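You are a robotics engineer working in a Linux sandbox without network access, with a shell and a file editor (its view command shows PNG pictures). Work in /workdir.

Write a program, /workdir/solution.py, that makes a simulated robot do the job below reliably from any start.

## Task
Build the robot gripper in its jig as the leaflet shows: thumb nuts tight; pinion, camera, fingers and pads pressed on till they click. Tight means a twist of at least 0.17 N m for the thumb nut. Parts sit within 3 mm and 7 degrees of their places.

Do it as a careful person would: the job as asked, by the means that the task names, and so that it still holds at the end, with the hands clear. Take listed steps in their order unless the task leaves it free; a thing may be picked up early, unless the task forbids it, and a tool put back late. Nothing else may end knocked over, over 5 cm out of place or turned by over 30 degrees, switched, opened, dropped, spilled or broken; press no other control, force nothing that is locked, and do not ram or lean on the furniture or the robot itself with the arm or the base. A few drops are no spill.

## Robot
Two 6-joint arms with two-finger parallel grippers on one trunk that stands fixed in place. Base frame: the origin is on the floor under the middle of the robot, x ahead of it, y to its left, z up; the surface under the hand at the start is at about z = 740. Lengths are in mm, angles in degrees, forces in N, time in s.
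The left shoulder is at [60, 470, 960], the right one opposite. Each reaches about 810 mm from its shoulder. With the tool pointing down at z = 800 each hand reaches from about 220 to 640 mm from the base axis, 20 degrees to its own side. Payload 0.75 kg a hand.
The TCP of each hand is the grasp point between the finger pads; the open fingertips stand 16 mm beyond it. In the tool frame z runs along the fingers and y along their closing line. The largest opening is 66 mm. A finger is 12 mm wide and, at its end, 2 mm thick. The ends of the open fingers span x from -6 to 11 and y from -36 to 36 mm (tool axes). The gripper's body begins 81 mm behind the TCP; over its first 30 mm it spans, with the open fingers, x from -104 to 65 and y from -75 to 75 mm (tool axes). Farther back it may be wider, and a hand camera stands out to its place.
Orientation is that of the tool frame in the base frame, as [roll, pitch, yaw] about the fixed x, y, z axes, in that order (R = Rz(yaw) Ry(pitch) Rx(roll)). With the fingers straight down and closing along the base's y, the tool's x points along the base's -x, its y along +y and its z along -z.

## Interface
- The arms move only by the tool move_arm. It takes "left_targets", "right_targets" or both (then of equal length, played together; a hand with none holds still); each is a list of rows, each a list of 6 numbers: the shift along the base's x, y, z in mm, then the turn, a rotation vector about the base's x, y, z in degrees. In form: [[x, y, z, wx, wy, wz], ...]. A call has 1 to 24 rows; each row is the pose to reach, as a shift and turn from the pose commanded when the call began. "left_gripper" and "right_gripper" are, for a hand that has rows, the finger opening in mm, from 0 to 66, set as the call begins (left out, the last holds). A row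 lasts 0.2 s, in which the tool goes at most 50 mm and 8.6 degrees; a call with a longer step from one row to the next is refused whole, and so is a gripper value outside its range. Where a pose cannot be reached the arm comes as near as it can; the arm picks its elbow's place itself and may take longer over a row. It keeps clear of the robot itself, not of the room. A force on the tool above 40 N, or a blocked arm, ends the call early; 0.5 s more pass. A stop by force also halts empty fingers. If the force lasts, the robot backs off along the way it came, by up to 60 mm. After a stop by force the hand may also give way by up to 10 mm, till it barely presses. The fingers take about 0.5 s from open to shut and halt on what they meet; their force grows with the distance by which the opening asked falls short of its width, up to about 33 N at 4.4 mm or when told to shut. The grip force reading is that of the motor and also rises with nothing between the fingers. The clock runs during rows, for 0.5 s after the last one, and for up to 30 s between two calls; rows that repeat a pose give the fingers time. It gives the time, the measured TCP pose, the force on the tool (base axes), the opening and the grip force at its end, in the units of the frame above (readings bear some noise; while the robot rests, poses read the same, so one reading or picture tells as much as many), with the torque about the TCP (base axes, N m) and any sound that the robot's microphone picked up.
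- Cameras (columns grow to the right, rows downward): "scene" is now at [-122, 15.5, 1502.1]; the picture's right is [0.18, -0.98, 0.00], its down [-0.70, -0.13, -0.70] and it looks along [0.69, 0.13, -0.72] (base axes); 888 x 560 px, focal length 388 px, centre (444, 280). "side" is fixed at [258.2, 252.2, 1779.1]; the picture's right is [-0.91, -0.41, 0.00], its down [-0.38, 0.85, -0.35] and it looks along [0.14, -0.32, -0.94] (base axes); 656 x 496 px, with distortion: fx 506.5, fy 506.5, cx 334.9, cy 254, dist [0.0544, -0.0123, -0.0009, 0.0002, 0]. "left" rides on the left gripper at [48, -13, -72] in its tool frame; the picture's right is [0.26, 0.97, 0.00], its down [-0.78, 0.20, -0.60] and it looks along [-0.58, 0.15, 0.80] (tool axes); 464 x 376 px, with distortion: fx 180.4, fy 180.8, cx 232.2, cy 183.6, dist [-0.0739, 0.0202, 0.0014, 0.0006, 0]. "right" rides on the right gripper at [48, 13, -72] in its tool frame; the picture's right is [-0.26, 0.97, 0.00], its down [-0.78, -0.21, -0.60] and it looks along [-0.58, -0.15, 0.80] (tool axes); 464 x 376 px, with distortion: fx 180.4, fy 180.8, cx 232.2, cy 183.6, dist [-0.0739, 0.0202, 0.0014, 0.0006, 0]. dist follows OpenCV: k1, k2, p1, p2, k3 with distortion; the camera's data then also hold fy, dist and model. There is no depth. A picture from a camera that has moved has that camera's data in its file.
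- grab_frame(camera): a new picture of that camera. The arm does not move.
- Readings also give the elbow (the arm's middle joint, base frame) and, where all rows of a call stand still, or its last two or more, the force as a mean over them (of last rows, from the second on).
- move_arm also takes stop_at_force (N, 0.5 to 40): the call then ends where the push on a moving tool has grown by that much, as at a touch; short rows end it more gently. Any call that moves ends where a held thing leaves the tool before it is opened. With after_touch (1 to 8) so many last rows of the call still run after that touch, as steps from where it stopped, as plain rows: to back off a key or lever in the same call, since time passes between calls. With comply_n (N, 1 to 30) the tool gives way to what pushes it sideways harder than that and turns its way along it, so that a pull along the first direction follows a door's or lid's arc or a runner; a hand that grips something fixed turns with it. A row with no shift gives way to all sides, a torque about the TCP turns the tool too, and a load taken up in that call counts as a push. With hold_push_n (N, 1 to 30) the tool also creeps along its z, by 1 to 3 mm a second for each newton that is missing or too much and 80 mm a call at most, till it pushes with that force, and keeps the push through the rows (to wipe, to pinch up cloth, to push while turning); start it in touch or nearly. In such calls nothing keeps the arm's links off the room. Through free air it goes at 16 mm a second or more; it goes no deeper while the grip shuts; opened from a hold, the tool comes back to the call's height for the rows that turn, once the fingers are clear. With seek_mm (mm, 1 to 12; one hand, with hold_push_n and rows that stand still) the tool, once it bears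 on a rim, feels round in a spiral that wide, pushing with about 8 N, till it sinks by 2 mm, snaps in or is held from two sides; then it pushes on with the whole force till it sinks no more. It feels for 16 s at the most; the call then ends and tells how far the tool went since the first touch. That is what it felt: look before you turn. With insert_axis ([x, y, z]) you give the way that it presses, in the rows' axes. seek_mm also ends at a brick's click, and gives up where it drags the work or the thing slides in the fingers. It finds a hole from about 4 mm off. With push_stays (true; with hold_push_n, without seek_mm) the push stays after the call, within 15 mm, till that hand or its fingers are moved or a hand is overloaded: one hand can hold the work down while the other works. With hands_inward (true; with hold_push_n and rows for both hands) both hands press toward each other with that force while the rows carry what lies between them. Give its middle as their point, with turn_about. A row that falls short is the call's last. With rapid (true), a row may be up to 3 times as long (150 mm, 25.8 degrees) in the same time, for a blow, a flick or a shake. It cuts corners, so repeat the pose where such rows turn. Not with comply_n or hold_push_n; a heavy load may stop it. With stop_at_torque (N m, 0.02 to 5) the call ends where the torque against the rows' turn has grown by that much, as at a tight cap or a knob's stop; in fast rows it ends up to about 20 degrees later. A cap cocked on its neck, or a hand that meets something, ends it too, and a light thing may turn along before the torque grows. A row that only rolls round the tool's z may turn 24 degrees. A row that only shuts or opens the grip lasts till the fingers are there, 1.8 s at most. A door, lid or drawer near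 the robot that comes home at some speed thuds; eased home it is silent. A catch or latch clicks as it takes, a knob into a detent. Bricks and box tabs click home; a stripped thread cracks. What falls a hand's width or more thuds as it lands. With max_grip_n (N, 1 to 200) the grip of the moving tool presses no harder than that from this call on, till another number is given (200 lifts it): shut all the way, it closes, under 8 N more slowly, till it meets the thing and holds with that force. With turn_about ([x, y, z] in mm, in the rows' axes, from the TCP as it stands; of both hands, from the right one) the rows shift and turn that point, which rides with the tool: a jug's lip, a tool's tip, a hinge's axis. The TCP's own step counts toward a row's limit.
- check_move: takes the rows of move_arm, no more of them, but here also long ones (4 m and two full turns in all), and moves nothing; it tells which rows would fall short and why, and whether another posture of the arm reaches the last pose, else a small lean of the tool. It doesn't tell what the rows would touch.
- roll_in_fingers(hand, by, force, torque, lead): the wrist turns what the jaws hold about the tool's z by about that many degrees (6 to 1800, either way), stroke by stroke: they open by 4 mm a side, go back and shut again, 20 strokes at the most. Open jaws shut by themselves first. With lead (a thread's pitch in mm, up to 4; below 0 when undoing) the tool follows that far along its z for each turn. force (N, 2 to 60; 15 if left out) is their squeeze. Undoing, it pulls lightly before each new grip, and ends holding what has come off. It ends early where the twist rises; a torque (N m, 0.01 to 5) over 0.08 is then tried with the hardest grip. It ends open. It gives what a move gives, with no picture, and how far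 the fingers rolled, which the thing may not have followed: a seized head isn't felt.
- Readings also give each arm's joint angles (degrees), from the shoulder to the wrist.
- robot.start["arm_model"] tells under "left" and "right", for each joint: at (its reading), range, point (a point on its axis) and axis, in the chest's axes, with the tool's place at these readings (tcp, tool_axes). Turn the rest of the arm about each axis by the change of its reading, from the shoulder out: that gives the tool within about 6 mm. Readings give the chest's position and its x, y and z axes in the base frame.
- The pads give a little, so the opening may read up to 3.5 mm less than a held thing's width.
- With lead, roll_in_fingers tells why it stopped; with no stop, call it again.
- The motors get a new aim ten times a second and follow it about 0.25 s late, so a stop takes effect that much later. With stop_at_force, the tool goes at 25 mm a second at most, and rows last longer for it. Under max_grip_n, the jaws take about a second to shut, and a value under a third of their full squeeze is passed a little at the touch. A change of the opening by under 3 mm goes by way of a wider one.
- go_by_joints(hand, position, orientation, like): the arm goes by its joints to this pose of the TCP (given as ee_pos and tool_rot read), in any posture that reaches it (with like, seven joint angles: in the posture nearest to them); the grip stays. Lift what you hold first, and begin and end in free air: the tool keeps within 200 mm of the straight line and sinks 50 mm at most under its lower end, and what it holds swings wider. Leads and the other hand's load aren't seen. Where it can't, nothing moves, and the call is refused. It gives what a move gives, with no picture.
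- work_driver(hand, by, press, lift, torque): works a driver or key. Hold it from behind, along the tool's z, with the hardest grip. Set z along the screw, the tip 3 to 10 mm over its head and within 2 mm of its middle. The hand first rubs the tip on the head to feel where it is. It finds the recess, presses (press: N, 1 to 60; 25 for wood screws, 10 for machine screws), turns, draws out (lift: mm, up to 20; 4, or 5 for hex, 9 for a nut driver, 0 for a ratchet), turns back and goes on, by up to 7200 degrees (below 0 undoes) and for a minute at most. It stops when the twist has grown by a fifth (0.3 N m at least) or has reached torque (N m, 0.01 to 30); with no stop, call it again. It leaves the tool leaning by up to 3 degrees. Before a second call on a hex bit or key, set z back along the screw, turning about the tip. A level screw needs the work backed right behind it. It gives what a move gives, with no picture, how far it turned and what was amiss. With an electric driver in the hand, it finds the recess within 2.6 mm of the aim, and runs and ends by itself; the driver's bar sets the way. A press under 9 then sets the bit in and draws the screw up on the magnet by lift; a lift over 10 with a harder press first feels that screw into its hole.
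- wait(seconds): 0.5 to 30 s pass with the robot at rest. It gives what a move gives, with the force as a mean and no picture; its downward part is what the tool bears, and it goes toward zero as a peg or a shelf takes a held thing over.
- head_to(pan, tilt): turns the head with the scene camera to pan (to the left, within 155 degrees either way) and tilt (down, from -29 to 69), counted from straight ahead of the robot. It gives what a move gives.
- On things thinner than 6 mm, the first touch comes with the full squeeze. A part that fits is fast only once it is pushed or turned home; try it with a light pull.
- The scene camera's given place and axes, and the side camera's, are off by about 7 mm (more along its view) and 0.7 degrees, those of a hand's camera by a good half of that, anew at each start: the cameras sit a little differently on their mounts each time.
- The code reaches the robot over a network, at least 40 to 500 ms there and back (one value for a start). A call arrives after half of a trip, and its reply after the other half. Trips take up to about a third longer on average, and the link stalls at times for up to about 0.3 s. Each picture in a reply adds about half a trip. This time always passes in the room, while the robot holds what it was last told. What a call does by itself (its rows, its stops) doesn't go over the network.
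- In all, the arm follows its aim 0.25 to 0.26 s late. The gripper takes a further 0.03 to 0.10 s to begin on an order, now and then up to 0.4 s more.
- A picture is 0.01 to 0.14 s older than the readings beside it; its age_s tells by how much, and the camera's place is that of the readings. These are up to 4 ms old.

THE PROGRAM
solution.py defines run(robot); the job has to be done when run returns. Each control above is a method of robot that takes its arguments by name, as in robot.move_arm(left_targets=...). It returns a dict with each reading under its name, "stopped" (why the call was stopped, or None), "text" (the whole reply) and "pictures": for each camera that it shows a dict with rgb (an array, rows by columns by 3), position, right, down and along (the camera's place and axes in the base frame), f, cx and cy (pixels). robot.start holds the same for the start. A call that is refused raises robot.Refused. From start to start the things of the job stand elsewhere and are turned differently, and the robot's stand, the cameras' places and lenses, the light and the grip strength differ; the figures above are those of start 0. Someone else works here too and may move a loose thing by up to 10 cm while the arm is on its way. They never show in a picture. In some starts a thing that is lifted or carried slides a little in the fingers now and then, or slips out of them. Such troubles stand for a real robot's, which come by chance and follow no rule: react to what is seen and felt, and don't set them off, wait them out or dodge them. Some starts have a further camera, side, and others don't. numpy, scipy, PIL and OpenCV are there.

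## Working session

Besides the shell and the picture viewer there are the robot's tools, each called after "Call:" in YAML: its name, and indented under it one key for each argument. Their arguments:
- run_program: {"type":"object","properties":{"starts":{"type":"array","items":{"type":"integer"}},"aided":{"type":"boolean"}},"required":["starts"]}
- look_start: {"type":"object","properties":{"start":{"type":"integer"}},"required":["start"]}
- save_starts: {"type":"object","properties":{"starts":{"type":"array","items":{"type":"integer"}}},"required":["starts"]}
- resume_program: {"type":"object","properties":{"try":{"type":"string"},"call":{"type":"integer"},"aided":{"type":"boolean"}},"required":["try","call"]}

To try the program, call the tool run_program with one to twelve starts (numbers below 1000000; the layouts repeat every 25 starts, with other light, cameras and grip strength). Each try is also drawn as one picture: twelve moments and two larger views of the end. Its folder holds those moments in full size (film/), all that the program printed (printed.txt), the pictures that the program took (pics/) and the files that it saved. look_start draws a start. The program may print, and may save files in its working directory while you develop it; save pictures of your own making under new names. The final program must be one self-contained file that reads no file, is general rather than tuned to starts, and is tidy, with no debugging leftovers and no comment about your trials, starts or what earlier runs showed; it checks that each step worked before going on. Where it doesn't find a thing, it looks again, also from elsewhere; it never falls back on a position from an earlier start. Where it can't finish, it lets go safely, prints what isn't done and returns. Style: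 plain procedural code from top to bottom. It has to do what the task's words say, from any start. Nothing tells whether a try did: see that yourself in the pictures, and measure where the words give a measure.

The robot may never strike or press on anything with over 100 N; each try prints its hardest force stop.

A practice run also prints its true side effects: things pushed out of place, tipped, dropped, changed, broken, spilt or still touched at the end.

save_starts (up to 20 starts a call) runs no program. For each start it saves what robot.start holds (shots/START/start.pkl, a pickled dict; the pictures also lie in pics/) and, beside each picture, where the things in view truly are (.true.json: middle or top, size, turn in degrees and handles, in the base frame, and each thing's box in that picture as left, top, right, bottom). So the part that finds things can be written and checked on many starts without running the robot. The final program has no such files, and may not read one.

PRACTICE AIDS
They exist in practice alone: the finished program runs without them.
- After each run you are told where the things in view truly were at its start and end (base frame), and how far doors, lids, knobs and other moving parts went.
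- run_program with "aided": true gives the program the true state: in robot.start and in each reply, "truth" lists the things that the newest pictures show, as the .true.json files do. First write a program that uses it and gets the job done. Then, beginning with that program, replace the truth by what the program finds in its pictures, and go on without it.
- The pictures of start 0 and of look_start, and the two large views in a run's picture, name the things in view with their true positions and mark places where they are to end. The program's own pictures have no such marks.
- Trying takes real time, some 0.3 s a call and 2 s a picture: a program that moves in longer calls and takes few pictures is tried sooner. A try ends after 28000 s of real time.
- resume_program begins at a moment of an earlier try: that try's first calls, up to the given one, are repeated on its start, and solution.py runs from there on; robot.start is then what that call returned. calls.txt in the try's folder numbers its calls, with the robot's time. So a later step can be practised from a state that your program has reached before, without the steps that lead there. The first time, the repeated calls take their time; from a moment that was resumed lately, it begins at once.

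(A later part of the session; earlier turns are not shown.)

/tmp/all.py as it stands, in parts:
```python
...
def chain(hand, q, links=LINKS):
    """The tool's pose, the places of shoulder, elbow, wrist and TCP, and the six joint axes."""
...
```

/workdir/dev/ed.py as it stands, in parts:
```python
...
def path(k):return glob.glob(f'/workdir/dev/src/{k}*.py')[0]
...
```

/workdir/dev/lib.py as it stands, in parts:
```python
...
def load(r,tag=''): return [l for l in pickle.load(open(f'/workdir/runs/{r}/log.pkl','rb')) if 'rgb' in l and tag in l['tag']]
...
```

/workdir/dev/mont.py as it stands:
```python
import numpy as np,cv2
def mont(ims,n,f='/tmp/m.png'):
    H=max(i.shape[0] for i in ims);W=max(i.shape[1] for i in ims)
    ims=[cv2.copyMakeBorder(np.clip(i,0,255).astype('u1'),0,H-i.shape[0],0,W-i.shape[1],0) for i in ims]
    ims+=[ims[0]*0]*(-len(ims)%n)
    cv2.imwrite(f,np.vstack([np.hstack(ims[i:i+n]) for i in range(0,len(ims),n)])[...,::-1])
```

```bash
cd /workdir; cat dev/src/i_work.py dev/src/j_main.py; cat dev/lg dev/show dev/lib.py dev/v.py dev/land.py dev/t_plan.py
```

```text
# ---------------------------------------------------------------- looking for parts

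def look(arm, *bodies):
    view = snap(arm)
    return [track([view], body) for body in bodies]


def track(views, body):
    """Observes a body in some pictures and gives its mean fit; one that is held may have slid in the fingers."""
    before = save_state()
    fit = mean_fit(views, body)
    if fit < 0.85 and any(body is arm.held for arm in world.arms):
        steady = save_state()
        load_state(before)
        loosen(body, [3, 0.3, 3, 1, 5, 1], body.parent.T @ frame(TIP))
        slid = mean_fit(views, body)
        if slid > max(fit + 0.1, 0.5):
            log('  SLID', round(fit, 2), round(slid, 2))
            return slid
        load_state(steady)
    return fit


def mean_fit(views, body):
    return np.mean([fit for fit in [observe(view, body) for view in views] if fit is not None] or 0)


def survey(parts, fallen=False):
    """Looks over the table with both hands."""
    views = []
    for arm in world.arms:
        park(other_arm(arm))
        for ahead, aside in ((-245, 90), (-245, 240), (-245, 390), (-115, 400), (-115, 270), (-115, 140),
                             (10, 150), (10, 280), (10, 410)):
            spot = world.jig.T[:3, 3] + [ahead, aside * arm.side, 120] + fallen * RANDOM.uniform([-40, -40, 10], 50)
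            poses = [frame(spot, leaning(0, lean)) for lean in (-10, 0, 10, 20, 30, 40)]
            for T in [T for T in poses if within_limits(joints_for(arm, T)) and hand_room(arm, T, 66, obstacles(arm), 20) >= 20][:1]:
                travel(arm, T, 66)
                view = snap(arm)
                observe(view, world.jig)
                views.append(keep_view(view))
    identify(views, parts, fallen)


def close_views(points, spared, elevations):
    """Pictures of some points from several sides, by a hand that can see them."""
    views = []
    for arm in sorted(world.arms, key=lambda arm: -arm.side * points[0, 1]):
        park(other_arm(arm))
        for elevation in elevations:
            T = viewpoint(arm, points, spared, views[-1].T[:3, 3] if views else None, elevation=elevation)
            if T is not None:
                travel(arm, T, 66)
                views.append(keep_view(snap(arm)))
        if views:
            break
    return views


def locate(part, fallen):
    """Looks for a part where it was last known to be, and then all over the table."""
    for wide in (not part.known, True, True):
        if wide:
            log('  SURVEY')
            survey([other for other in world.parts if other is part or not other.known], True)
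        if part.known:
            points = apply(part.T, part.shape.corners[::3])
            identify(close_views(points, [part], (60, 42)), [part], fallen or wide)
        if part.known:
            log('PART', part.kind, round(part.score, 2), part.T[:3, 3], round(yaw_of(part.T)), round(tilt_of(part.T)), said(part.kind))
            return
    raise Trouble(f"the {part.kind} is nowhere to be seen")


# ---------------------------------------------------------------- taking and setting down

def lower(arm, wanted):
    """Brings the fingertips down to a pose, by steps that grow smaller."""
    trim = np.zeros(6)
    for attempt in range(20):
        step, slack = offset(arm.tool.T @ frame(TIP), wanted @ frame(TIP)), 1 + attempt / 25
        if np.linalg.norm(step[:2]) > 1.7 * slack + max(-step[2], 0) / 4 or np.linalg.norm(step[3:]) > 1.3 * slack or step[2] > 2.5:
            glide(arm, [nudged(raised(wanted, height), trim) for height in (15, 8)])
            trim += offset(arm.tool.T, raised(wanted, 8)) / 3
        elif step[2] < -1.2 * slack:
            sink(arm, step[:3] * [1, 1, 0.5] - 0.7 * UP)
        else:
            log('  lowered', attempt, step)
            return
    raise Trouble(f"the {arm.hand} hand did not get to its place")


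def take(part, hop):
    """Grips a part where it is."""
    arm = hop.arm
    opening = opening_at(arm, part, part.T @ hop.hold, hop.width)[0]
    above = top_of(part.shape, part.T) - bottom_of(fingers_shape(opening), part.T @ hop.hold)
    travel(arm, raised(part.T @ hop.hold, above + 25), opening)
    fits = look(arm, part)
    for height in [above + 8] + [8] * int(above > 14):
        glide(arm, [raised(part.T @ hop.hold, height)])
        fits += look(arm, part)
        if max(fits[-2:]) < 0.45 or fits[-1] < 0.3:
            raise Trouble(f"the {part.kind} is not where it was")
    lower(arm, part.T @ hop.hold)
    grip(arm, 0)
    if abs(arm.opening - hop.width + 1.2) > 2.8:
        log('  opening', arm.opening, hop.width)
        grip(arm, opening)
        raise Trouble(f"the {part.kind} was not gripped")
    arm.held, arm.width, arm.taken_at = part, hop.width, part.T
    hang(part, arm.tool, np.array([0.6, 0.6, 0.3, 1, 1, 1]) * spin_mask(part))
    part.local[1, 3] -= (part.local @ hop.hold)[1, 3]


def pick(part, hop):
    lies_still(part, hop.start)
    park(other_arm(hop.arm))
    take(part, hop)
    glide(hop.arm, [raised(hop.arm.tool.T, 20)])
    if look(hop.arm, part)[0] < 0.4:
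        raise Trouble(f"the {part.kind} does not sit well in the hand")
    log('  in hand', offset(part.T, hop.arm.tool.T @ inverse(hop.hold)), hop.arm.opening)


def let_go(arm, spare):
    part, width = arm.held, arm.opening + 1
    relax(arm)
    hang(part, world.table, np.array([0.7, 0.7, 0.7, 1.5, 1.5, 1.5]) * spin_mask(part))
    arm.held = None
    grip(arm, width + spare)
    glide(arm, [raised(arm.tool.T, top_of(part.shape, part.T) - bottom_of(arm.tool.shape, arm.tool.T) + 15)])


def put_down(arm, goal):
    part = arm.held
    travel(arm, raised(goal, 25) @ inverse(part.local))
    look(arm, part)
    glide(arm, [raised(goal, 6) @ inverse(part.local)])
    sink(arm, min(goal[2, 3] - part.T[2, 3] - 3, -1.2) * UP)
    let_go(arm, opening_at(arm, part, arm.tool.T, arm.width)[0] - arm.width)
    lies_still(part, part.T)
    if look(arm, part)[0] < 0.45:
        raise Trouble(f"the {part.kind} did not stay where it was put")
    log('  left at', offset(part.T, goal))


# ---------------------------------------------------------------- fitting a part

def post_watcher(arm, part):
    """Sends the other hand to where its camera sees the part and its seat from a second side."""
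    watcher, poses = other_arm(arm), [over_seat(part, height) for height in (0, part.seat.mouth, part.seat.mouth + 35)]
    shunned = [Record(shape=body.shape, T=T @ inverse(part.local), halo=0.6) for T in poses for body in (arm.tool, arm.palm)]
    low = part.shape.probes[part.shape.probes[:, 2] < 13]
    T = viewpoint(watcher, apply(raised(poses[1], 4), low[::len(low) // 20 + 1]), [part, arm.tool, arm.palm],
                  apply(poses[1] @ inverse(part.local), arm.camera.local[:3, 3]), shunned)
    if T is not None:
        travel(watcher, T, 66)
    return [watcher, arm] if T is not None else [arm]


def over_seat(part, height):
    return seat_pose(part) @ frame(height * UP)


def height_of(part):
    return (inverse(seat_pose(part)) @ part.T)[2, 3]


def rack_under(part):
    """The rack on which a part rides, if any."""
    while part is not world.housing and not part.kind.endswith("rack"):
        part = part.seat.base
    return None if part is world.housing else part


def watch(eyes, part):
    """Pictures of a part and of what it goes on, which has some play."""
    views, base = [snap(arm) for arm in eyes][::-1], part.seat.base
    loosen(world.housing, [0.15, 0.15, 0, 0, 0, 0.07])
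    if base is not world.housing:
        loosen(base, [0.25, 0.25, 0.05, 0.05, 0.05, 0.15])
    if rack_under(base):
        loosen(rack_under(base), [1.2, 0.2, 0, 0.3, 0.1, 0])
    for body in dict.fromkeys([world.housing, base]):
        mean_fit(views, body)
    return views


def radial(arm, step):
    return np.r_[about(2, -arm.q[0]) @ step[:3], step[3:]]


def engage(arm, part, eyes):
    """Lowers a part until it has entered its guide.

    Pressed lightly on a rim, the part slides away from the shoulder. So it is set down a little short."""
    mouth, trim = part.seat.mouth, np.zeros(6)
    for attempt in range(12):
        short = np.r_[about(2, heading_to(arm, part.T[:3, 3])) @ [-0.6, 0, 0], 0, 0, 0]
        glide(arm, [nudged(over_seat(part, mouth + height), short + trim) @ inverse(part.local) for height in (19, 11)])
        trim += offset(part.T, nudged(over_seat(part, mouth + 11), short)) / (attempt + 3)
        loosen(part, [0.3, 0.1, 0.3, 0.3, 1.2, 0.3], arm.tool.T @ frame(TIP))
        for stair in range(6):
            step = offset(part.T, nudged(over_seat(part, mouth), short))
            if step[2] > -3 and stair:
                break
            sink(arm, np.r_[step[:2], min(step[2] / 2, -1.2)])
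            if stair == 0:
                track(watch(eyes, part), part)
        log('  over', stair, radial(arm, -step + short), 'doubt', doubt(part, part.seat.base)[:3])
        if np.linalg.norm(step[:2]) > 1.4 or np.linalg.norm(step[3:]) > max(1.5, 45 / part.shape.radius):
            continue
        sink(arm, np.r_[step[:2], min(step[2], 0)], 5)
        for sweep in range(3):
            log('  land', radial(arm, -offset(part.T, over_seat(part, mouth))))
            if height_of(part) < mouth - 3:
                return
            if sweep < 2:
                sink(arm, np.r_[offset(part.T, over_seat(part, mouth))[:2], -1.25], 5)
        if part.seat.fixing == "screw":
            return
    raise Trouble(f"the {part.kind} did not find its place")


def bear_down(arm, point, depth, force):
    """Lowers the tool by some depth and then presses with a force."""
    way = np.clip((joints_near(arm, raised(arm.tool.T, -3), arm.q) - arm.q) / 0.04, -1, 1)
    aim = aim_for(arm, joints_near(arm, raised(arm.tool.T, -depth), arm.q), way)
    drive(arm, [aim, aim + push_offset(arm, point, force)][int(depth == 0):], rest=2, pace=0.12)


def press_home(arm, part):
    """Pushes a part down its guide as far as the hand can follow, or until it clicks."""
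    short = min(shortfall(arm, part, seat_pose(part) @ inverse(part.local), arm.width), part.seat.drop)
    sink(arm, min(short - height_of(part) - 1.5, -1.2) * UP)
    for force in (0.5, 2, 4) + (6.5, 9, 12) * (part.seat.fixing == "click"):
        log('  before', force, radial(arm, -offset(part.T, seat_pose(part))), short, world.reply[arm.hand + '_force'])
        if clicked() if part.seat.fixing == "click" else height_of(part) < short + 1.2:
            break
        bear_down(arm, part.T[:3, 3], max(height_of(part) - short, 0) * (force < 3), force)


def clicked():
    return "snap" in world.heard or "click" in world.heard


def rack_error(part):
    """How far a part has to go along its rack's run to be in its place."""
    rack = rack_under(part)
    if rack is None:
        return 0.0
    place = seat_pose(rack) @ (np.eye(4) if part is rack else inverse(rack.T) @ seat_pose(part))
    return (place - part.T)[:3, 3] @ place[:3, 0]


def slide_home(arm, part):
    for _ in range(10):
        error = rack_error(part)
        if abs(error) < 0.9:
            break
        log('  slide', round(error, 2))
        shift = np.copysign(np.clip(abs(error), 1.2, 2.5), error) * seat_pose(rack_under(part))[:3, 0]
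        drive(arm, [aim_at(arm, nudged(chain(arm.hand, arm.aim)[0], np.r_[shift, 0, 0, 0]), arm.aim)], rest=1)


def is_seated(part, views):
    """Whether the pictures show a part in its seat rather than stuck above it."""
    hang(part, part.seat.base, np.zeros(6))
    before, tried, slides = save_state(), [], part is rack_under(part)
    for height in np.arange(0, part.seat.mouth + 2, 4):
        suppose(part, part.seat.base, over_seat(part, height), np.array([0.8 + 2 * slides, 0.8, 1.6, 2, 2, 1.5]) * spin_mask(part))
        tried.append((mean_fit(views, part), height_of(part), part.T))
        load_state(before)
    best, height, T = max(tried, key=lambda item: item[0])
    suppose(part, part.seat.base, seat_pose(part), np.array([0.6 + 2 * slides, 0.6, 0.5, 0.4, 0.4, 1.2]) * spin_mask(part))
    fit = mean_fit(views, part)
    log('SEATED', part.kind, round(fit, 2), offset(np.eye(4), inverse(seat_pose(part)) @ part.T), 'free', round(best, 2), offset(np.eye(4), inverse(seat_pose(part)) @ T), said(part.kind))
    if max(fit, best) > 0.35 and (fit > best - 0.12 or height < 2):
        return True
    lies_still(part, T)
    return False


def fit(part, hop):
    arm = hop.arm
    travel(arm, over_seat(part, part.seat.mouth + 28) @ inverse(part.local))
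    eyes = post_watcher(arm, part)
    track(watch(eyes, part), part)
    engage(arm, part, eyes)
    if part.seat.fixing == "screw":
        start_thread(arm, part, eyes)
        let_go(arm, 12)
        suppose(part, part.seat.base, over_seat(part, height_of(part)), [0.4, 0.4, 1.5, 1, 1, 0])
        tighten(part)
        part.built = True
        return
    press_home(arm, part)
    for _ in range(4):
        if rack_under(part):
            relax(arm)
            loosen(part, [0.7, 0.7, 0.7, 1.5, 1.5, 1])
            track(watch(eyes, part), part)
            slide_home(arm, part)
        let_go(arm, 6)
        if not is_seated(part, watch(eyes, part)) and not (part.seat.fixing == "click" and clicked()):
            raise Trouble(f"the {part.kind} is not in its seat")
        if abs(rack_error(part)) < 1.8:
            break
        take(part, hop)
    part.built = True


# ---------------------------------------------------------------- screwing

def widest_stroke(part):
    """The arm that can turn a nut farthest in one go, and its tool poses about the nut, in clockwise order."""
    strokes, axis = [], frame(part.T[:3, 3])
    for lean, arm in itertools.product(range(20, 50, 5), world.arms):
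        poses, heading = [], heading_to(arm, axis[:3, 3])
        for swing in range(75, -76, -5):
            R = leaning(heading + swing, lean)
            T = frame(17 * UP - R @ [2, 0, 7], R)
            q = joints_for(arm, axis @ T)
            easy = within_limits(q) and q[1] < 63 and q[2] > 38 and q[4] > 20
            poses = poses + [T] if easy and hand_room(arm, axis @ T, 38, things_around(part), 2) >= 2 else []
            strokes.append((len(poses) - lean / 6, arm, poses))
    return max(strokes, key=lambda stroke: stroke[0])[1:]


def twist(arm, stations, squeeze):
    """Turns what the jaws hold through a stroke; gives the twist that it bears at the end, in N m."""
    grip(arm, 0, squeeze)
    drive(arm, aims_through(arm, stations), rest=3)
    along = arm.tool.T[:3, 2]
    log('  twist', squeeze, len(stations), 'op', arm.opening, world.reply[arm.hand + "_grasp_force"], 'lag', arm.q - stations[-1], round(along @ world.reply[arm.hand + "_ft_torque"] / along[2], 3), world.reply[arm.hand + "_ft_torque"], world.reply[arm.hand + "_force"])
    return along @ world.reply[arm.hand + "_ft_torque"] / along[2]


def start_thread(arm, part, eyes):
    for force in (0.5, 2):
        bear_down(arm, part.T[:3, 3], 0, force)
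        log('  nut at', radial(arm, -offset(part.T, seat_pose(part))))
< truncated lines 344-345 >
...ut seen', radial(arm, -offset(part.T, seat_pose(part))), said('nut'))
    park(other_arm(arm))
    axis = frame(part.T[:3, 3])
    first = [joints_near(arm, axis @ standing(0, 0, -2, -yaw) @ inverse(axis) @ arm.tool.T, arm.q) for yaw in range(8, 130, 8)]
    twist(arm, list(itertools.takewhile(lambda q: within_limits(q) and q[2] > 34, first)), 14)
    log('  nut started', offset(seat_pose(part), part.T))


def tighten(part):
    arm, stroke = widest_stroke(part)
    park(other_arm(arm))
    travel(arm, raised(frame(part.T[:3, 3]) @ stroke[0], 30), 38)
    log('  nut', look(arm, world.housing, part), offset(seat_pose(part), part.T), said('nut'))
    lower(arm, frame(part.T[:3, 3]) @ stroke[0])
    squeeze = 10
    for count in range(70):
        stations = [joints_for(arm, frame(part.T[:3, 3]) @ T) for T in stroke]
        borne = twist(arm, stations[1:], squeeze)
        relax(arm)
        grip(arm, 38)
        if borne > 0.3 or squeeze > 30:
            glide(arm, [raised(arm.tool.T, 30)])
            return
        if borne > 0.13:
            squeeze += 4
        go(arm, stations[-2::-1])
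        if count % 3 == 0:
            loosen(part, [0.1, 0.1, 1.5, 0.3, 0.3, 0])
            log('  nut', count, look(arm, world.housing, part), offset(seat_pose(part), part.T), said('nut'))
    raise Trouble("the thumb nut did not get tight")


# ---------------------------------------------------------------- the job

def free_hands():
    """After a mishap: puts back what a hand holds, and takes both hands up and away."""
    for arm in sorted(world.arms, key=lambda arm: arm.held is not None):
        try:
            if arm.held:
                put_down(arm, arm.taken_at)
        except Trouble:
            if arm.held:
                let_go(arm, 8)
        park(arm)


def build_in(part):
    world.heard, mishaps, located = "", 0, False
    while not part.built:
        try:
            if not located:
                locate(part, mishaps > 0)
            located, hop = True, plan_hop(part, 0.8 * mishaps)
            log(' hop', hop.arm.hand, hop.width, 'lean', round(np.arccos(-hop.hold[2, 2]) / DEG), hop.last, joints_for(hop.arm, hop.start @ hop.hold).round(), joints_for(hop.arm, hop.goal @ hop.hold).round())
            pick(part, hop)
            if hop.last:
                fit(part, hop)
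            else:
                put_down(hop.arm, hop.goal)
        except Trouble as trouble:
            log('TROUBLE', trouble)
            mishaps, located = mishaps + 1, False
            free_hands()
            if mishaps > 3:
                raise


def find_jig():
    """Finds the jig, the one large wooden thing on the table, with the head camera."""
    view = snap_scene()
    red, green, blue = view.soft.transpose(2, 0, 1) + 1
    rows, columns = np.nonzero((red > 1.45 * blue) & (green > 1.2 * blue) & (red < 1.5 * green) & (red > 70))
    spots = on_level(view, np.c_[columns, rows], TABLE + 7)[:, :2]
    counts, xs, ys = np.histogram2d(*spots.T, bins=[np.arange(300, 720, 10), np.arange(-400, 400, 10)])
    ix, iy = np.unravel_index(cv2.blur(np.minimum(counts, 4), (23, 11)).argmax(), counts.shape)
    suppose(world.jig, None, standing(xs[ix] + 5, ys[iy] + 5, TABLE, -90), [15, 15, 0.3, 0.02, 0.02, 6])
    fits = observe(view, world.jig), observe(view, world.housing)
    world.leaflet.T = frame(world.jig.T[:3, 3])
    return fits


def snap_scene():
    view = make_view(world.robot.grab_frame(camera="scene")["pictures"]["scene"])
    view.camera = world.eye
    world.head.local = view.T
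    refresh()
    view.T = world.eye.T
    return view


def wake_up(robot):
    world.robot, world.reply, world.heard = robot, robot.start, ""
    world.bodies, world.arms, world.cov = [], [], np.zeros((0, 0))
    for hand in SHOULDERS:
        add_arm(hand)
    world.head = add_body("head", None, np.eye(4), np.zeros(6))
    world.eye = add_body("camera", world.head, np.eye(4), [6, 6, 10, 0.6, 0.6, 0.6])
    world.table = add_body("table", None, np.eye(4), np.zeros(6))
    world.jig = add_body("jig", None, frame(PIVOT), np.zeros(6))
    world.housing = add_body("housing", world.jig, frame((0, 0, 7)), [0.2, 0.2, 0.05, 0.02, 0.02, 0.1])
    world.jig.built = world.housing.built = True
    easel = np.vstack([rect(175, 500, -330, 330, 0), rect(325, 500, -330, 330, 280)])
    world.leaflet = Record(shape=make_shape([("paper", easel, 0.0)], spacing=100), T=frame(PIVOT), halo=0.0)
    world.parts = []
    for kind, base, place, mouth, drop, fixing in STEPS:
        part = add_body(kind, world.table, frame(PIVOT), np.zeros(6))
        base = next(body for body in world.bodies if body.kind == base)
        part.known, part.seat = False, Record(base=base, local=standing(*place), mouth=mouth, drop=drop, fixing=fixing)
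        world.parts.append(part)


def calibrate(arm):
    """Learns the arm's errors by looking at the jig from many sides."""
    centre = world.jig.T[:3, 3]
    heading = heading_to(arm, centre)
    for swing, lean, roll, back, height in ((0, 25, 0, 70, 150), (-45, 45, 0, 50, 140), (0, 40, 90, 20, 150),
                                            (30, 45, 170, 10, 150), (45, 45, 0, 50, 140), (0, 15, 0, 130, 130)):
        T = frame(centre + about(2, heading + swing / 2) @ [-back, 0, height], leaning(heading + swing, lean, roll))
        if within_limits(joints_for(arm, T)):
            go(arm, [joints_for(arm, T)], 66, rest=3)
            view = snap(arm)
            observe(view, world.housing)
            observe(view, world.jig)
    arm.camera.tint = table_tint(view)
    park(arm)


def get_ready(robot):
    wake_up(robot)
    for arm in world.arms:
        look(arm, arm.tool)
        go(arm, [joints_for(arm, parking(arm))], 30, 3)
        look(arm, arm.tool)
    find_jig()
    for arm in world.arms:
        calibrate(arm)
    survey(world.parts)
#!/bin/bash
# lg RUN t0 t1 [obs]
awk -v a=$2 -v b=$3 -F'[][]' '$2+0>=a && $2+0<=b' /workdir/runs/$1/log.txt | grep -v "${4:+@@@}   obs" | sed -E 's/np.float64\((.{4})[0-9]*\)/\1/g; s/\.0([,)])/\1/g; s/(twist.*\] [-0-9.]+) \[.*/\1/; s/ doubt.*//; s/  +/ /g; s/([0-9]\.[0-9])[0-9]([] ].*\])/\1\2/g' | cut -c1-190
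#!/usr/bin/env python
import sys,glob,re
s=''.join(open(f).read() for f in sorted(glob.glob('/workdir/dev/src/*.py')))
for n in sys.argv[1:]:print(re.search(r'^def '+n+r'\(.*?(?=^\S|\Z)',s,re.S|re.M).group(0).rstrip())
import os,glob,pickle,sys
os.environ.setdefault('OPENBLAS_NUM_THREADS','1')
for _f in sorted(glob.glob('/workdir/dev/src/*.py')): exec(compile(open(_f).read(),_f,'exec'))
from mont import mont
np.set_printoptions(precision=2,suppress=True,linewidth=200)
def load(r,tag=''): return [l for l in pickle.load(open(f'/workdir/runs/{r}/log.pkl','rb')) if 'rgb' in l and tag in l['tag']]
def overlay(view,show,bodies=None,k=3,crop=None,gain=1.,pad=12):
    L=[outline(view,b,bodies or show) for b in show]
    H,W=view.rgb.shape[:2]
    if crop=='auto' and len(L[0].pixels):
        P=L[0].pixels;lo=np.maximum(P.min(0)-pad,0).astype(int);hi=np.minimum(P.max(0)+pad,[W,H]).astype(int);crop=(*lo,*hi);k=k/max(hi-lo)
    elif crop=='auto':crop=None;k=k/W
    x0,y0,x1,y1=crop or (0,0,W,H)
    im=cv2.resize(np.clip(255*(view.rgb[y0:y1,x0:x1]/255.)**(1/gain),0,255).astype('u1'),None,fx=k,fy=k,interpolation=cv2.INTER_CUBIC)
    for l,c in zip(L,itertools.cycle([(0,255,0),(255,0,255),(0,255,255),(255,0,0)])):
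        for p,n,s in zip(l.pixels,l.normal,l.length):
            t=np.array([n[1],-n[0]])*s*.25;a,b=[tuple((((p+d-[x0,y0]+.5)*k-.5)*16).astype(int)) for d in (t,-t)]
            cv2.line(im,a,b,c,1,cv2.LINE_AA,4)
    return im
def grid(im,x0,y0,x1,y1,k,step=10,gain=1.):
    o=cv2.resize((255*(im[y0:y1,x0:x1]/255.)**(1/gain)).astype('u1'),None,fx=k,fy=k,interpolation=cv2.INTER_CUBIC)
    for x in range(-(-x0//step)*step,x1,step):
        X=int((x-x0+.5)*k);cv2.line(o,(X,0),(X,6),(255,0,0));cv2.putText(o,str(x),(X-10,17),0,.35,(255,0,0))
    for y in range(-(-y0//step)*step,y1,step):
        Y=int((y-y0+.5)*k);cv2.line(o,(0,Y),(6,Y),(255,0,0));cv2.putText(o,str(y),(8,Y+4),0,.35,(255,0,0))
    return o
def tool(l,h): return frame(l['r'][h+'_ee_pos'],Rotation.from_euler('xyz',l['r'][h+'_tool_rot'],degrees=True).as_matrix())
def pview(p):
    return Record(rgb=p['rgb'],soft=cv2.GaussianBlur(p['rgb'].astype(np.float32),(0,0),.6),distances=None,colours=None,T=p['T'],f=p['f'],c=p['c'],dist=p['dist'])
def pics(r,tag=''): return [p for p in pickle.load(open(f'/workdir/runs/{r}/pics.pkl','rb')) if tag in p['tag']]
def phand(p): return Record(kind='hand',shape=fingers_shape(round(p['op'])),T=p['tool'],halo=.7)
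def upright(p,c,r=30,n=360,gain=1.,up=UP):
    """virtual pinhole view aimed at c, covering +-r mm"""
    v=pview(p);z=unit(np.array(c,float)-v.T[:3,3]);x=unit(np.cross(z,up));y=np.cross(z,x);g=np.linspace(-r,r,n)
    u=project(v,c+g[None,:,None]*x+g[:,None,None]*y)[0].astype('f4')
    return 255*(cv2.remap(p['rgb'],u[...,0],u[...,1],cv2.INTER_CUBIC)/255.)**(1/gain)
def ortho(p,T,z,x0,x1,y0,y1,k=8,Tc=None):
    v=pview(p);X,Y=np.meshgrid(np.arange(x0*k,x1*k)/k,np.arange(y1*k,y0*k,-1)/k)
    u=project(v,apply(T,np.dstack([X,Y,X*0+z])))[0].astype('f4');return cv2.remap(p['rgb'],u[...,0],u[...,1],cv2.INTER_CUBIC)
LAY=pickle.load(open('/workdir/dev/layouts.pkl','rb'))
def truth(s,n):
    t=min([t for k,t in LAY[n] if k==s%25],key=lambda t:t['centre'][0]);return standing(*t['centre'][:2],740,t['yaw'])

def shown(p,bodies,c=None,r=30,n=360,gain=1.,others=(),col=None):
    """upright close-up with outlines of bodies"""
    v=pview(p) if isinstance(p,dict) else p;b=bodies[0]
    if c is None:c=apply(b.T,b.shape.middle)
    e=v.T[:3,3];z=unit(np.array(c,float)-e);x=unit(np.cross(z,UP));y=np.cross(z,x);g=np.linspace(-r,r,n)
    u=project(v,c+g[None,:,None]*x+g[:,None,None]*y)[0].astype('f4')
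    im=(255*(cv2.remap(v.rgb,u[...,0],u[...,1],cv2.INTER_CUBIC)/255.)**(1/gain)).astype('u1');D=np.linalg.norm(c-e)
    for b,cl in zip(bodies,itertools.cycle(col or [(0,255,0),(255,0,255),(0,255,255),(255,0,0)])):
        l=outline(v,b,list(bodies)+list(others),None);Q=l.points-e;Q=Q/(Q@z)[:,None]*D
        for a in np.c_[Q@x,Q@y]:
            if abs(a).max()<r:cv2.circle(im,tuple(((a+r)/(2*r)*(n-1)*16).astype(int)),14,cl,-1,cv2.LINE_AA,4)
    return im
def stream(r,want=None):
    f=open(glob.glob(f'/workdir/runs/{r}/pics.pks')[0],'rb')
    while True:
        try:p=pickle.load(f)
        except Exception:return
        if want is None or p['n'] in want:p['rgb']=cv2.imdecode(p.pop('jpg'),1)[...,::-1].copy();yield p
def pbodies(p): return [Record(kind=k,T=T,shape=fingers_shape(max(round(o),0)) if k=='hand' else shape_of(k),halo=.6 if k=='hand' else -.08) for k,T,o in p['bodies'] if k!=p['cam']+' palm']
NAMES={'servo motor':'servo','motor controller':'controller','battery pack':'battery','guide deck':'deck','slotted cover':'cover','orange rack bar':'orange rack','blue rack bar':'blue rack','steel roller':'roller','cover spacer':'spacer','brass pinion':'pinion','thumb nut':'thumb nut','palm camera':'palm camera','orange finger':'orange finger'}
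def true_parts(s):
    return [(k,standing(*t['centre'][:2],740,t['yaw'])@frame((28,-5,0) if 'rack' in k else (0,0,0))) for n,k in NAMES.items() for j,t in LAY[n] if j==s%25]
"""v.py RUN kind radius n n ...   close-ups (fitted outline if observed, else expected); radius 0 = whole pictures"""
import sys;sys.path.insert(0,'/workdir/dev')
from lib import *
r,kind,rad=sys.argv[1],sys.argv[2],float(sys.argv[3]);N=[int(a) for a in sys.argv[4:]];O={}
r=r if 'start' in r else r+'*'
try:
    f=open(glob.glob(f'/workdir/runs/{r}/obs.pks')[0],'rb')
    while True:n,k,T,fit=pickle.load(f);O[n,k]=T
except Exception:pass
ims=[]
for p in stream(r,N):
    B=pbodies(p)
    for (n,k),T in O.items():
        if n==p['n']:
            c=[b for b in B if b.kind==k]
            if c:min(c,key=lambda b:np.linalg.norm(b.T[:3,3]-(p['T']@T)[:3,3])).T=p['T']@T
    if rad:
        b=min([b for b in B if kind in b.kind],key=lambda b:np.linalg.norm(b.T[:3,3]-apply(p['tool'],(10,0,40)))-(b.T[2,3]>760)*100);c=apply(b.T,b.shape.middle)
        near=[b]+[x for x in B if x is not b and np.linalg.norm(apply(x.T,x.shape.middle)-c)<x.shape.radius+rad]
        im=shown(p,near,c,rad,330,1.5,B) if not os.environ.get('RAW') else upright(p,c,rad,330,1.5).astype('u1')
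    else:im=overlay(pview(p),[b for b in B if kind in b.kind],B,1,gain=1.4)
    ims.append(cv2.putText(np.ascontiguousarray(im),f"{p['n']} {p['cam'][0]} t{p['t']:.0f}",(3,12),0,.45,(255,0,0)))
mont(ims,min(len(ims),4 if rad else 3))
import sys,re,glob,numpy as np,collections
num=lambda l:[float(x) for x in re.findall(r'-?\d+\.?\d*',l[l.index('[',3):])]
D=collections.defaultdict(list);skip=collections.Counter()
for d in sorted(glob.glob(f'/workdir/runs/{sys.argv[1]}*')):
    cur=None
    for l in open(d+'/log.txt'):
        if '] PART' in l:kind=re.search(r'PART ([a-z ]+) ',l).group(1).split()[-1]
        if ' hop ' in l:hand=l.split()[2][0]
        if '  over' in l:
            cur=dict(s=d.split('start')[-1]+hand,over=num(l)[:6],land=[],t=l.split()[0]);D[kind].append(cur)
        if '  land' in l:cur['land'].append(num(l)[:3])
for k,L in D.items():
    T=[c for c in L if c['land']];ok=[c for c in T if c['land'][-1][2]<-3]
    print(k,'draws',len(L),'landings',len(T),'ok',len(ok),'sweeps',collections.Counter(len(c['land']) for c in ok).most_common())
    print('   ok  ',*[f"{c['s']}({c['over'][0]:.1f},{c['over'][1]:.1f})" for c in ok])
    print('   miss',*[f"{c['s']}({c['over'][0]:.1f},{c['over'][1]:.1f}>{c['land'][0][0]:.1f},{c['land'][0][1]:.1f},z{c['land'][0][2]:.1f})" for c in T if c not in ok][:14])
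import sys,time;sys.path.insert(0,'/workdir/dev')
from lib import *
def setup(s):
    wake_up(Record(start=pickle.load(open(f'/workdir/shots/{s%25}/start.pkl','rb'))))
    J,P=pickle.load(open(f'/workdir/dev/world{s}.pkl','rb'));suppose(world.jig,None,J,np.zeros(6));world.leaflet.T=frame(J[:3,3])
    for p,(k,T,kn) in zip(world.parts,P):lies_still(p,T);p.known=kn
    for a in world.arms:a.q=joints_for(a,parking(a))
    refresh()
def desc(arm,T):
    z=T[:3,2];return f"h{np.arctan2(z[1],z[0])/DEG:.0f} l{np.arccos(-z[2])/DEG:.0f} q{joints_for(arm,T)[1:].round().astype(int).tolist()}"
if __name__=='__main__':
  for s in map(int,sys.argv[1:]):
    setup(s);print('start',s,world.jig.T[:3,3])
    for p in world.parts:
        for k in range(4*p.known):
            t=time.time()
            try:h=plan_hop(p,0)
            except Trouble as e:print(e);break
            print(p.kind,h.arm.hand[0],'w',h.width,desc(h.arm,h.start@h.hold),'->','SEAT' if h.last else h.goal[:2,3],desc(h.arm,h.goal@h.hold),f'{time.time()-t:.0f}s')
            if h.last:break
            p.local=h.goal;refresh()
        p.local=seat_pose(p);p.known=p.built=True;refresh()

        if p.kind=='thumb nut':
            a,P=widest_stroke(p);print('   strokes',a.hand,len(P),desc(a,frame(p.T[:3,3])@P[0]),desc(a,frame(p.T[:3,3])@P[-1]))
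```

View /workdir/dev/leaflet.png

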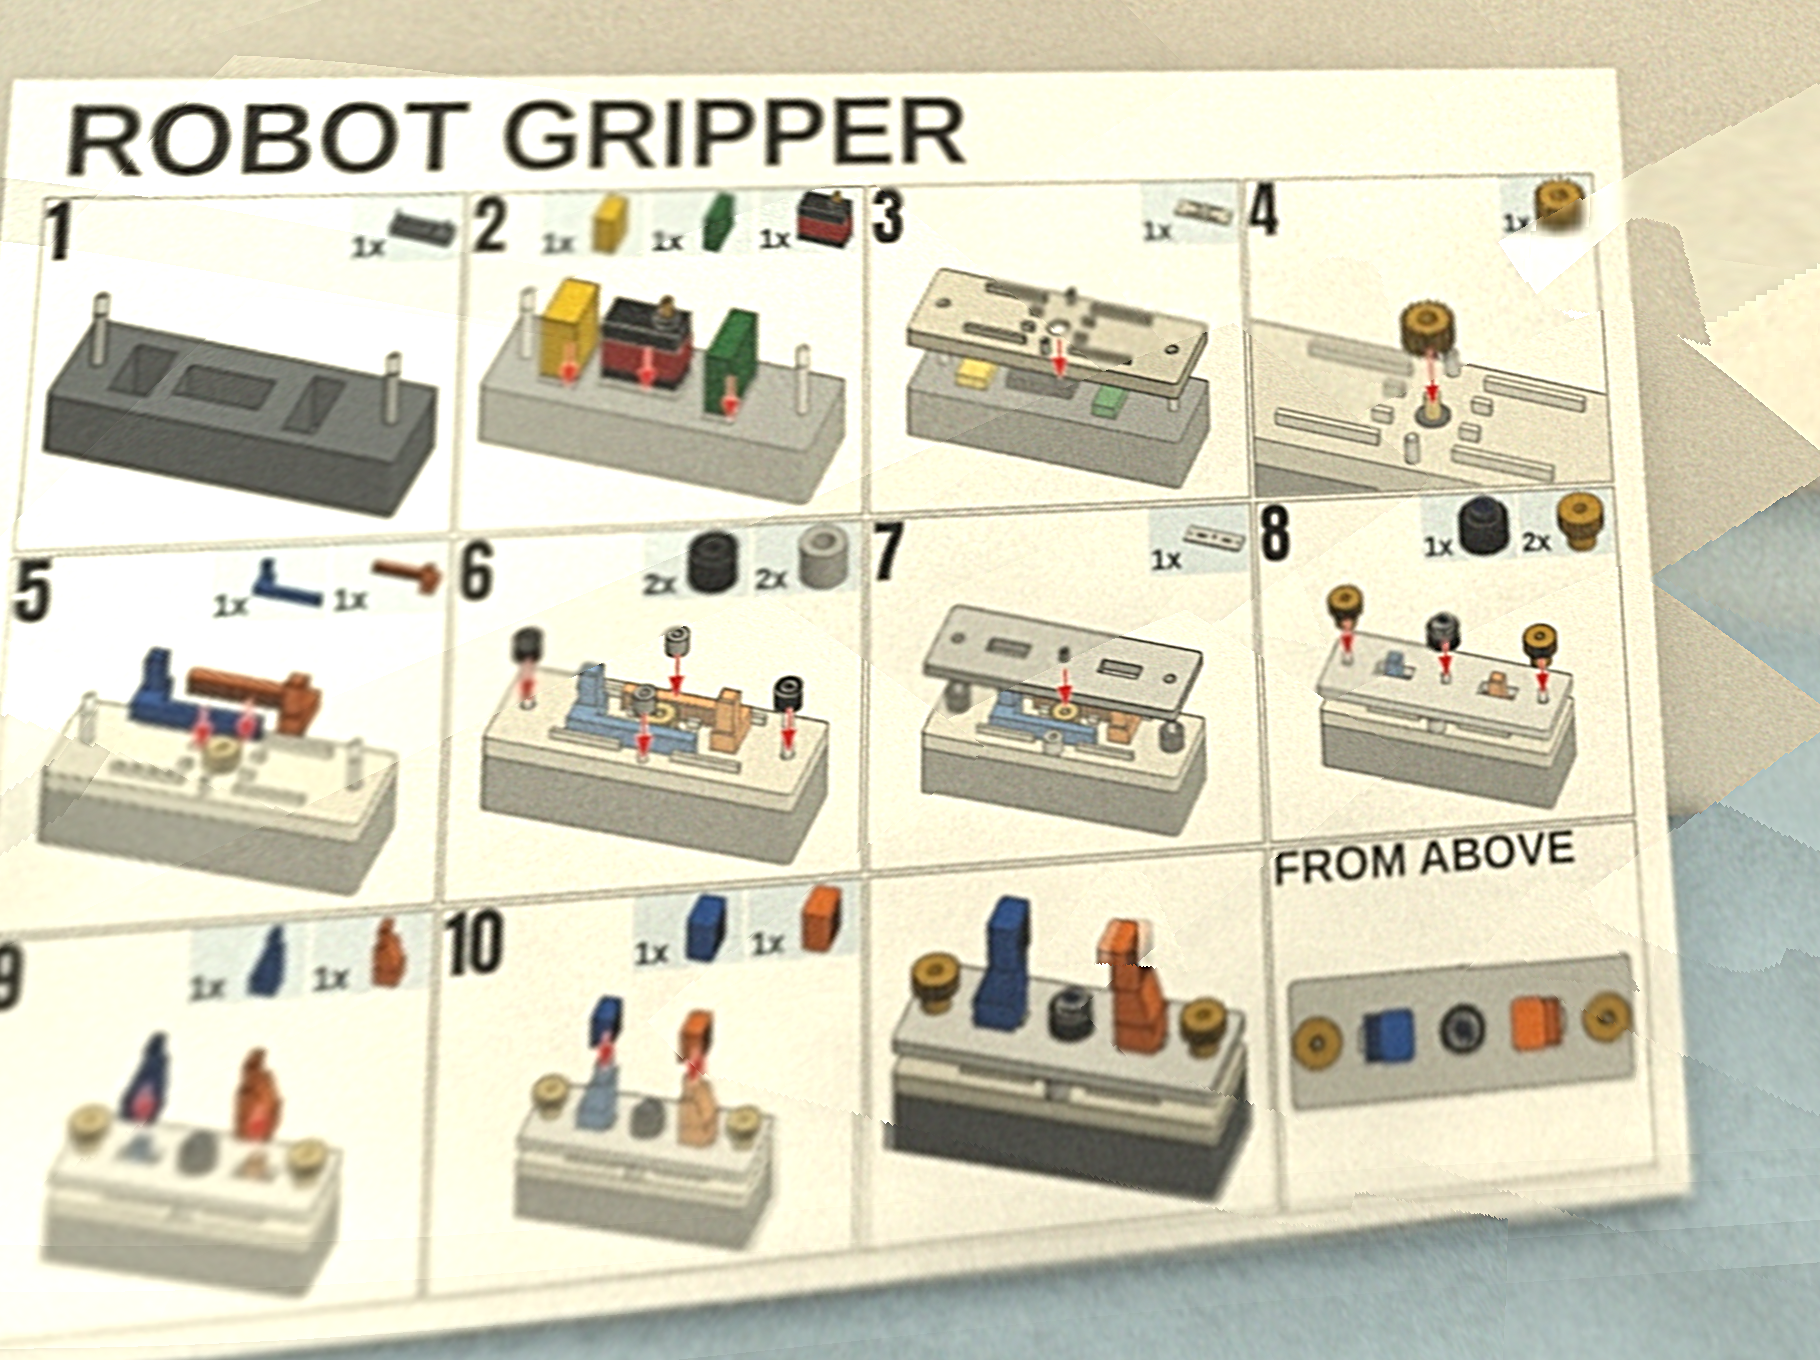

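```bash
cd /workdir; ls runs/028_start7; du -sh runs; df -h /workdir | tail -1; grep -h -B1 "SHORT" runs/028_start*/log.txt | cut -c1-330 | head -50
```

```text
calls.txt
cp_0.pkl
cp_1.pkl
cp_10.pkl
cp_11.pkl
cp_12.pkl
cp_15.pkl
cp_16.pkl
cp_17.pkl
cp_18.pkl
cp_19.pkl
cp_2.pkl
cp_3.pkl
cp_4.pkl
cp_5.pkl
cp_6.pkl
cp_7.pkl
cp_8.pkl
cp_9.pkl
film
film.png
log.txt
moves.pkl
obs.pks
pics
pics.pks
printed.txt
solution.py
2.1G	runs
/dev/vda        252G  3.7G   78G   5% /
[775] SOUND right hand out of reach, approached as far as the arm can: row 1 (row 1: the arm would meet the robot's body; short by 10.0 mm and 0.0 degrees)
[776] SHORT [  49.47   48.93   58.57   10.09  101.81 -162.87] [ 74.28  28.06 116.12 -66.3   48.77 -51.66] [ 74.21  23.72 115.45 -61.78  51.27 -58.09]
--
[776] SOUND right hand out of reach, approached as far as the arm can: row 5 (row 5: the arm would meet the robot's body; short by 9.0 mm and 0.0 degrees)
[779] SHORT [ 74.21  23.72 115.45 -61.78  51.27 -58.09] [ 74.28  28.06 116.12 -66.3   48.77 -51.66] [ 74.24  23.41 116.19 -63.25  50.43 -57.07]
--
[813] SOUND right hand out of reach, approached as far as the arm can: row 1 (row 1: the arm would meet the robot's body; short by 10.0 mm and 0.0 degrees)
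[814] SHORT [  49.42   48.74   59.17   10.19  101.74 -162.78] [ 74.28  28.05 116.14 -66.32  48.77 -51.65] [ 74.23  23.59 115.61 -61.86  51.14 -58.  ]
--
[814] SOUND right hand out of reach, approached as far as the arm can: row 5 (row 5: the arm would meet the robot's body; short by 10.0 mm and 0.0 degrees)
[817] SHORT [ 74.23  23.59 115.61 -61.86  51.14 -58.  ] [ 74.28  28.05 116.14 -66.32  48.77 -51.65] [ 74.24  23.57 116.02 -62.79  50.9  -57.11]
--
[851] SOUND right hand out of reach, approached as far as the arm can: row 3 (row 3: the arm would meet the robot's body; short by 12.0 mm and 0.0 degrees)
[853] SHORT [  44.4    57.97   46.3    21.31  113.33 -150.55] [ 74.29  28.08 116.08 -66.26  48.8  -51.67] [ 74.3   23.45 115.87 -61.79  50.91 -57.99]
--
[853] SOUND right hand out of reach, approached as far as the arm can: row 5 (row 5: the arm would meet the robot's body; short by 11.0 mm and 0.0 degrees)
[855] SHORT [ 74.3   23.45 115.87 -61.79  50.91 -57.99] [ 74.29  28.08 116.08 -66.26  48.8  -51.67] [ 74.34  23.81 115.59 -62.47  51.58 -57.47]
--
[4719] SOUND stopped in row 1 (right hand): the held thing left the tool; the commanded pose is now the measured one
[4720] SHORT [ 50.39  60.07  41.06 -39.61  62.36  72.64] [ 50.39  58.69  40.54 -40.1   62.31  72.64] [ 50.15  60.31  39.8  -39.94  62.59  72.52]
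--
[186] SOUND right hand out of reach, approached as far as the arm can: row 2 (row 2: the arm would meet the robot's body; short by 13.0 mm and 1.0 degrees)
[187] SHORT [  76.5    52.88   61.07  -36.99   31.68 -132.65] [  76.2    53.54   62.39  -39.66   30.33 -128.81] [  76.38   52.86   61.21  -37.09   31.72 -132.69]
--
[187] SOUND right hand out of reach, approached as far as the arm can: row 3 (row 3: the arm would meet the robot's body; short by 14.0 mm and 1.0 degrees)
[189] SHORT [  76.38   52.86   61.21  -37.09   31.72 -132.69] [  76.32   53.54   62.39  -39.66   30.33 -128.81] [  76.35   52.86   61.46  -38.17   30.94 -131.2 ]
--
[197] SOUND left hand out of reach, approached as far as the arm can: row 20 (row 20: the arm would meet the robot's body; short by 4.0 mm and 1.0 degrees)
[202] SHORT [-14.88 -19.38 125.78   2.17  62.77  -2.52] [-75.71  41.81  93.33  40.03  71.76  35.46] [-72.58  34.93  96.52  36.58  73.77  35.18]
--
[202] SOUND left hand out of reach, approached as far as the arm can: row 2 (row 2: the arm would meet the robot's body; short by 7.0 mm and 2.0 degrees)
[203] SHORT [-72.58  34.93  96.52  36.58  73.77  35.18] [-75.71  41.81  93.33  40.03  71.76  35.46] [-73.02  35.29  95.45  37.57  74.15  35.58]
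--
[208] SOUND left hand out of reach, approached as far as the arm can: row 20 (row 20: the arm would meet the robot's body; short by 11.0 mm and 3.0 degrees)
[213] SHORT [-17.52 -18.56 124.48   4.11  63.1   -5.91] [-75.88  41.81  93.33  40.03  72.1   35.8 ] [-71.3   37.41  96.96  37.3   70.8   32.28]
--
[213] SOUND left hand out of reach, approached as far as the arm can: row 2 (row 2: the arm would meet the robot's body; short by 17.0 mm and 5.0 degrees)
[214] SHORT [-71.3   37.41  96.96  37.3   70.8   32.28] [-75.88  41.81  93.33  40.03  72.1   35.8 ] [-71.35  37.55  95.96  37.57  71.27  32.67]
--
[220] SOUND left hand out of reach, approached as far as the arm can: row 21 (row 21: the arm would meet the robot's body; short by 11.0 mm and 3.0 degrees)
[225] SHORT [-15.04 -19.21 125.54   2.27  62.79  -2.92] [-75.88  41.81  93.33  40.03  72.1   35.8 ] [-71.23  37.52  96.58  36.8   70.88  32.99]
--
[225] SOUND left hand out of reach, approached as far as the arm can: row 2 (row 2: the arm would meet the robot's body; short by 15.0 mm and 4.0 degrees)
[226] SHORT [-71.23  37.52  96.58  36.8   70.88  32.99] [-75.88  41.81  93.33  40.03  72.1   35.8 ] [-71.53  37.69  95.25  37.46  71.64  33.09]
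--
[254] SOUND left hand out of reach, approached as far as the arm can: row 10 (row 10: the arm would meet the robot's body; short by 24.0 mm and 0.0 degrees)
[257] SHORT [ -27.77   30.78   94.29  -18.6    76.17 -168.85] [-64.37  17.66 135.14  83.07  38.02  39.46] [-64.36  13.31 134.76  76.47  38.8   48.18]
[258] SOUND left hand out of reach, approached as far as the arm can: row 5 (row 5: the arm would meet the robot's body; short by 23.0 mm and 0.0 degrees)
[260] SHORT [-64.36  13.31 134.76  76.47  38.8   48.18] [-64.37  17.66 135.14  83.07  38.02  39.46] [-64.37  13.51 134.82  77.18  38.89  47.18]
--
```

```bash
cd /workdir/dev; cat > /tmp/a.py <<'E'
import sys;sys.path.insert(0,'/workdir/dev')
from lib import *
seen=[]
for d in sorted(glob.glob('/workdir/runs/02*/moves.pkl')):
    for m in pickle.load(open(d,'rb')):
        t=m['reply']['text']
        if 'out of reach' in t:
            if any(abs(m['q']-s).max()<3 for s in seen):continue
            seen.append(m['q'])
            T,P,A=chain(m['h'],m['q']);o='left' if m['h']=='right' else 'right'
            l=[x for x in t.split('\n') if 'out of reach' in x][0]
            print(d[14:25],m['h'][0],round(m['t']),'elbow',P[1].round(),'wrist',P[2].round(),'tcp',P[3].round(),'x',T[:3,0].round(1),'other',np.round(m['reply'][o+'_ee_pos']),l[l.index('('):][:45])
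E
python /tmp/a.py
```

```text
Traceback (most recent call last):
  File "/tmp/a.py", line 6, in <module>
    t=m['reply']['text']
      ~^^^^^^^^^
KeyError: 'reply'
```

View /workdir/runs/028_start7/film.png

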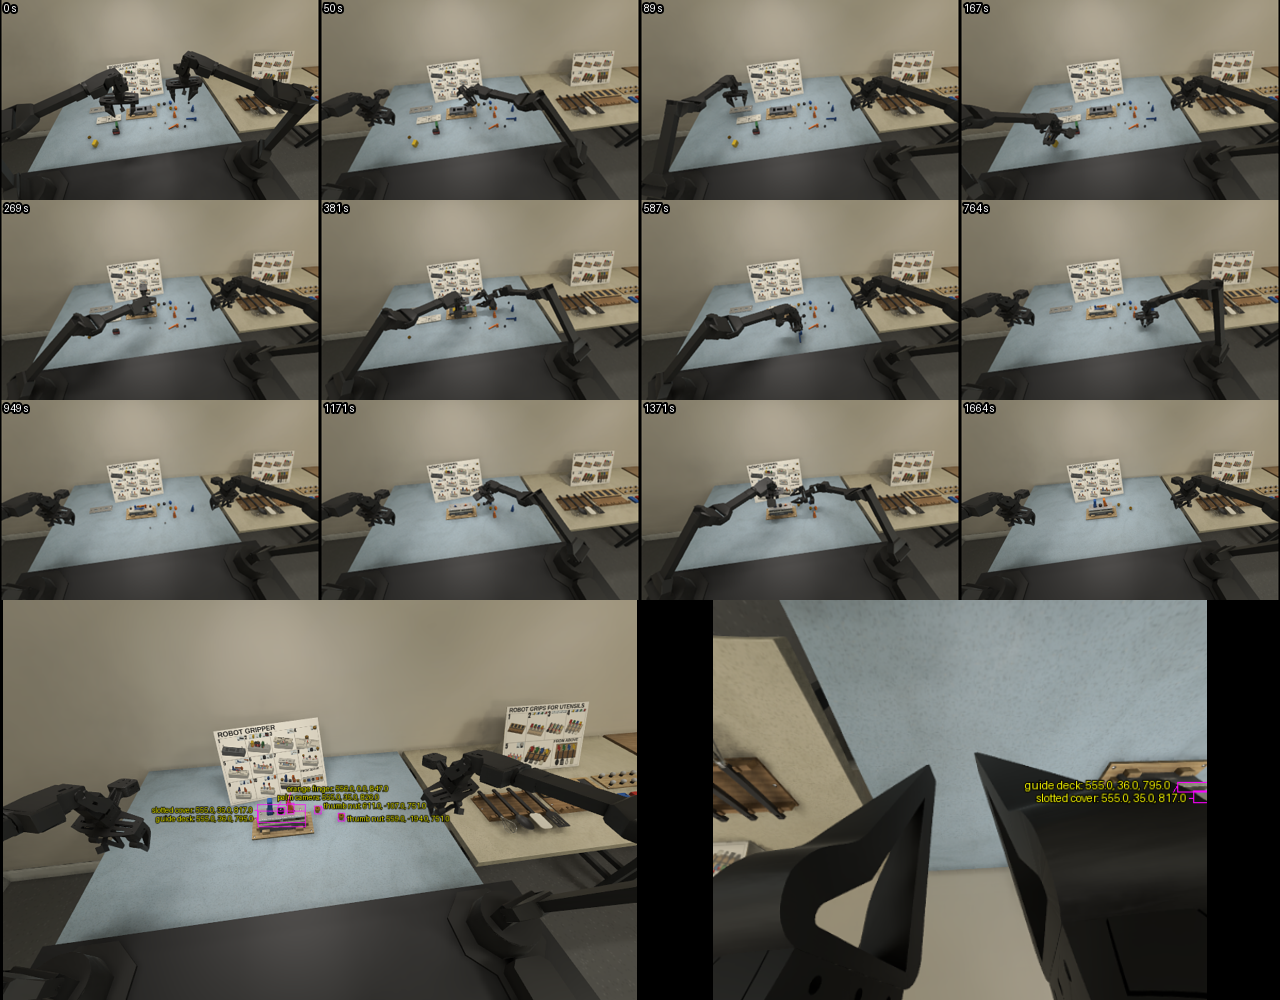

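```bash
cd /workdir/dev; sed -i "s#runs/02\*/#runs/028*/#" /tmp/a.py; python /tmp/a.py
```

```text
028_start18 r 776 elbow [ 108. -301. 1211.] wrist [ 161. -113.  984.] tcp [ 300. -125.  841.] x [ 0.7 -0.   0.7] other [330. 408. 981.] (row 1: the arm would meet the robot's body; 
028_start2/ r 187 elbow [ 125. -203. 1094.] wrist [189.  64. 971.] tcp [279. 166. 825.] x [0.4 0.6 0.7] other [335. 404. 982.] (row 2: the arm would meet the robot's body; 
028_start2/ l 202 elbow [ 126.  260. 1172.] wrist [193.  45. 973.] tcp [284. 136. 821.] x [0.4 0.6 0.6] other [ 336. -397.  989.] (row 20: the arm would meet the robot's body;
028_start5/ l 257 elbow [ 115.  355. 1238.] wrist [184. 212. 984.] tcp [318. 213. 836.] x [0.7 0.  0.7] other [ 321. -412.  980.] (row 10: the arm would meet the robot's body;
028_start5/ l 341 elbow [ 117.  347. 1234.] wrist [181. 209. 976.] tcp [326. 219. 838.] x [0.7 0.2 0.7] other [ 321. -412.  981.] (row 5: the arm would meet the robot's body; 
028_start5/ l 343 elbow [ 111.  354. 1238.] wrist [174. 213. 981.] tcp [320. 209. 845.] x [0.7 0.  0.7] other [ 321. -412.  981.] (row 4: the arm would meet the robot's body; 
028_start5/ l 1084 elbow [ 141.  211. 1101.] wrist [219. -41. 958.] tcp [336. -74. 799.] x [ 0.8 -0.1  0.6] other [ 321. -411.  980.] (row 5: the arm would meet the robot's body; 
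```

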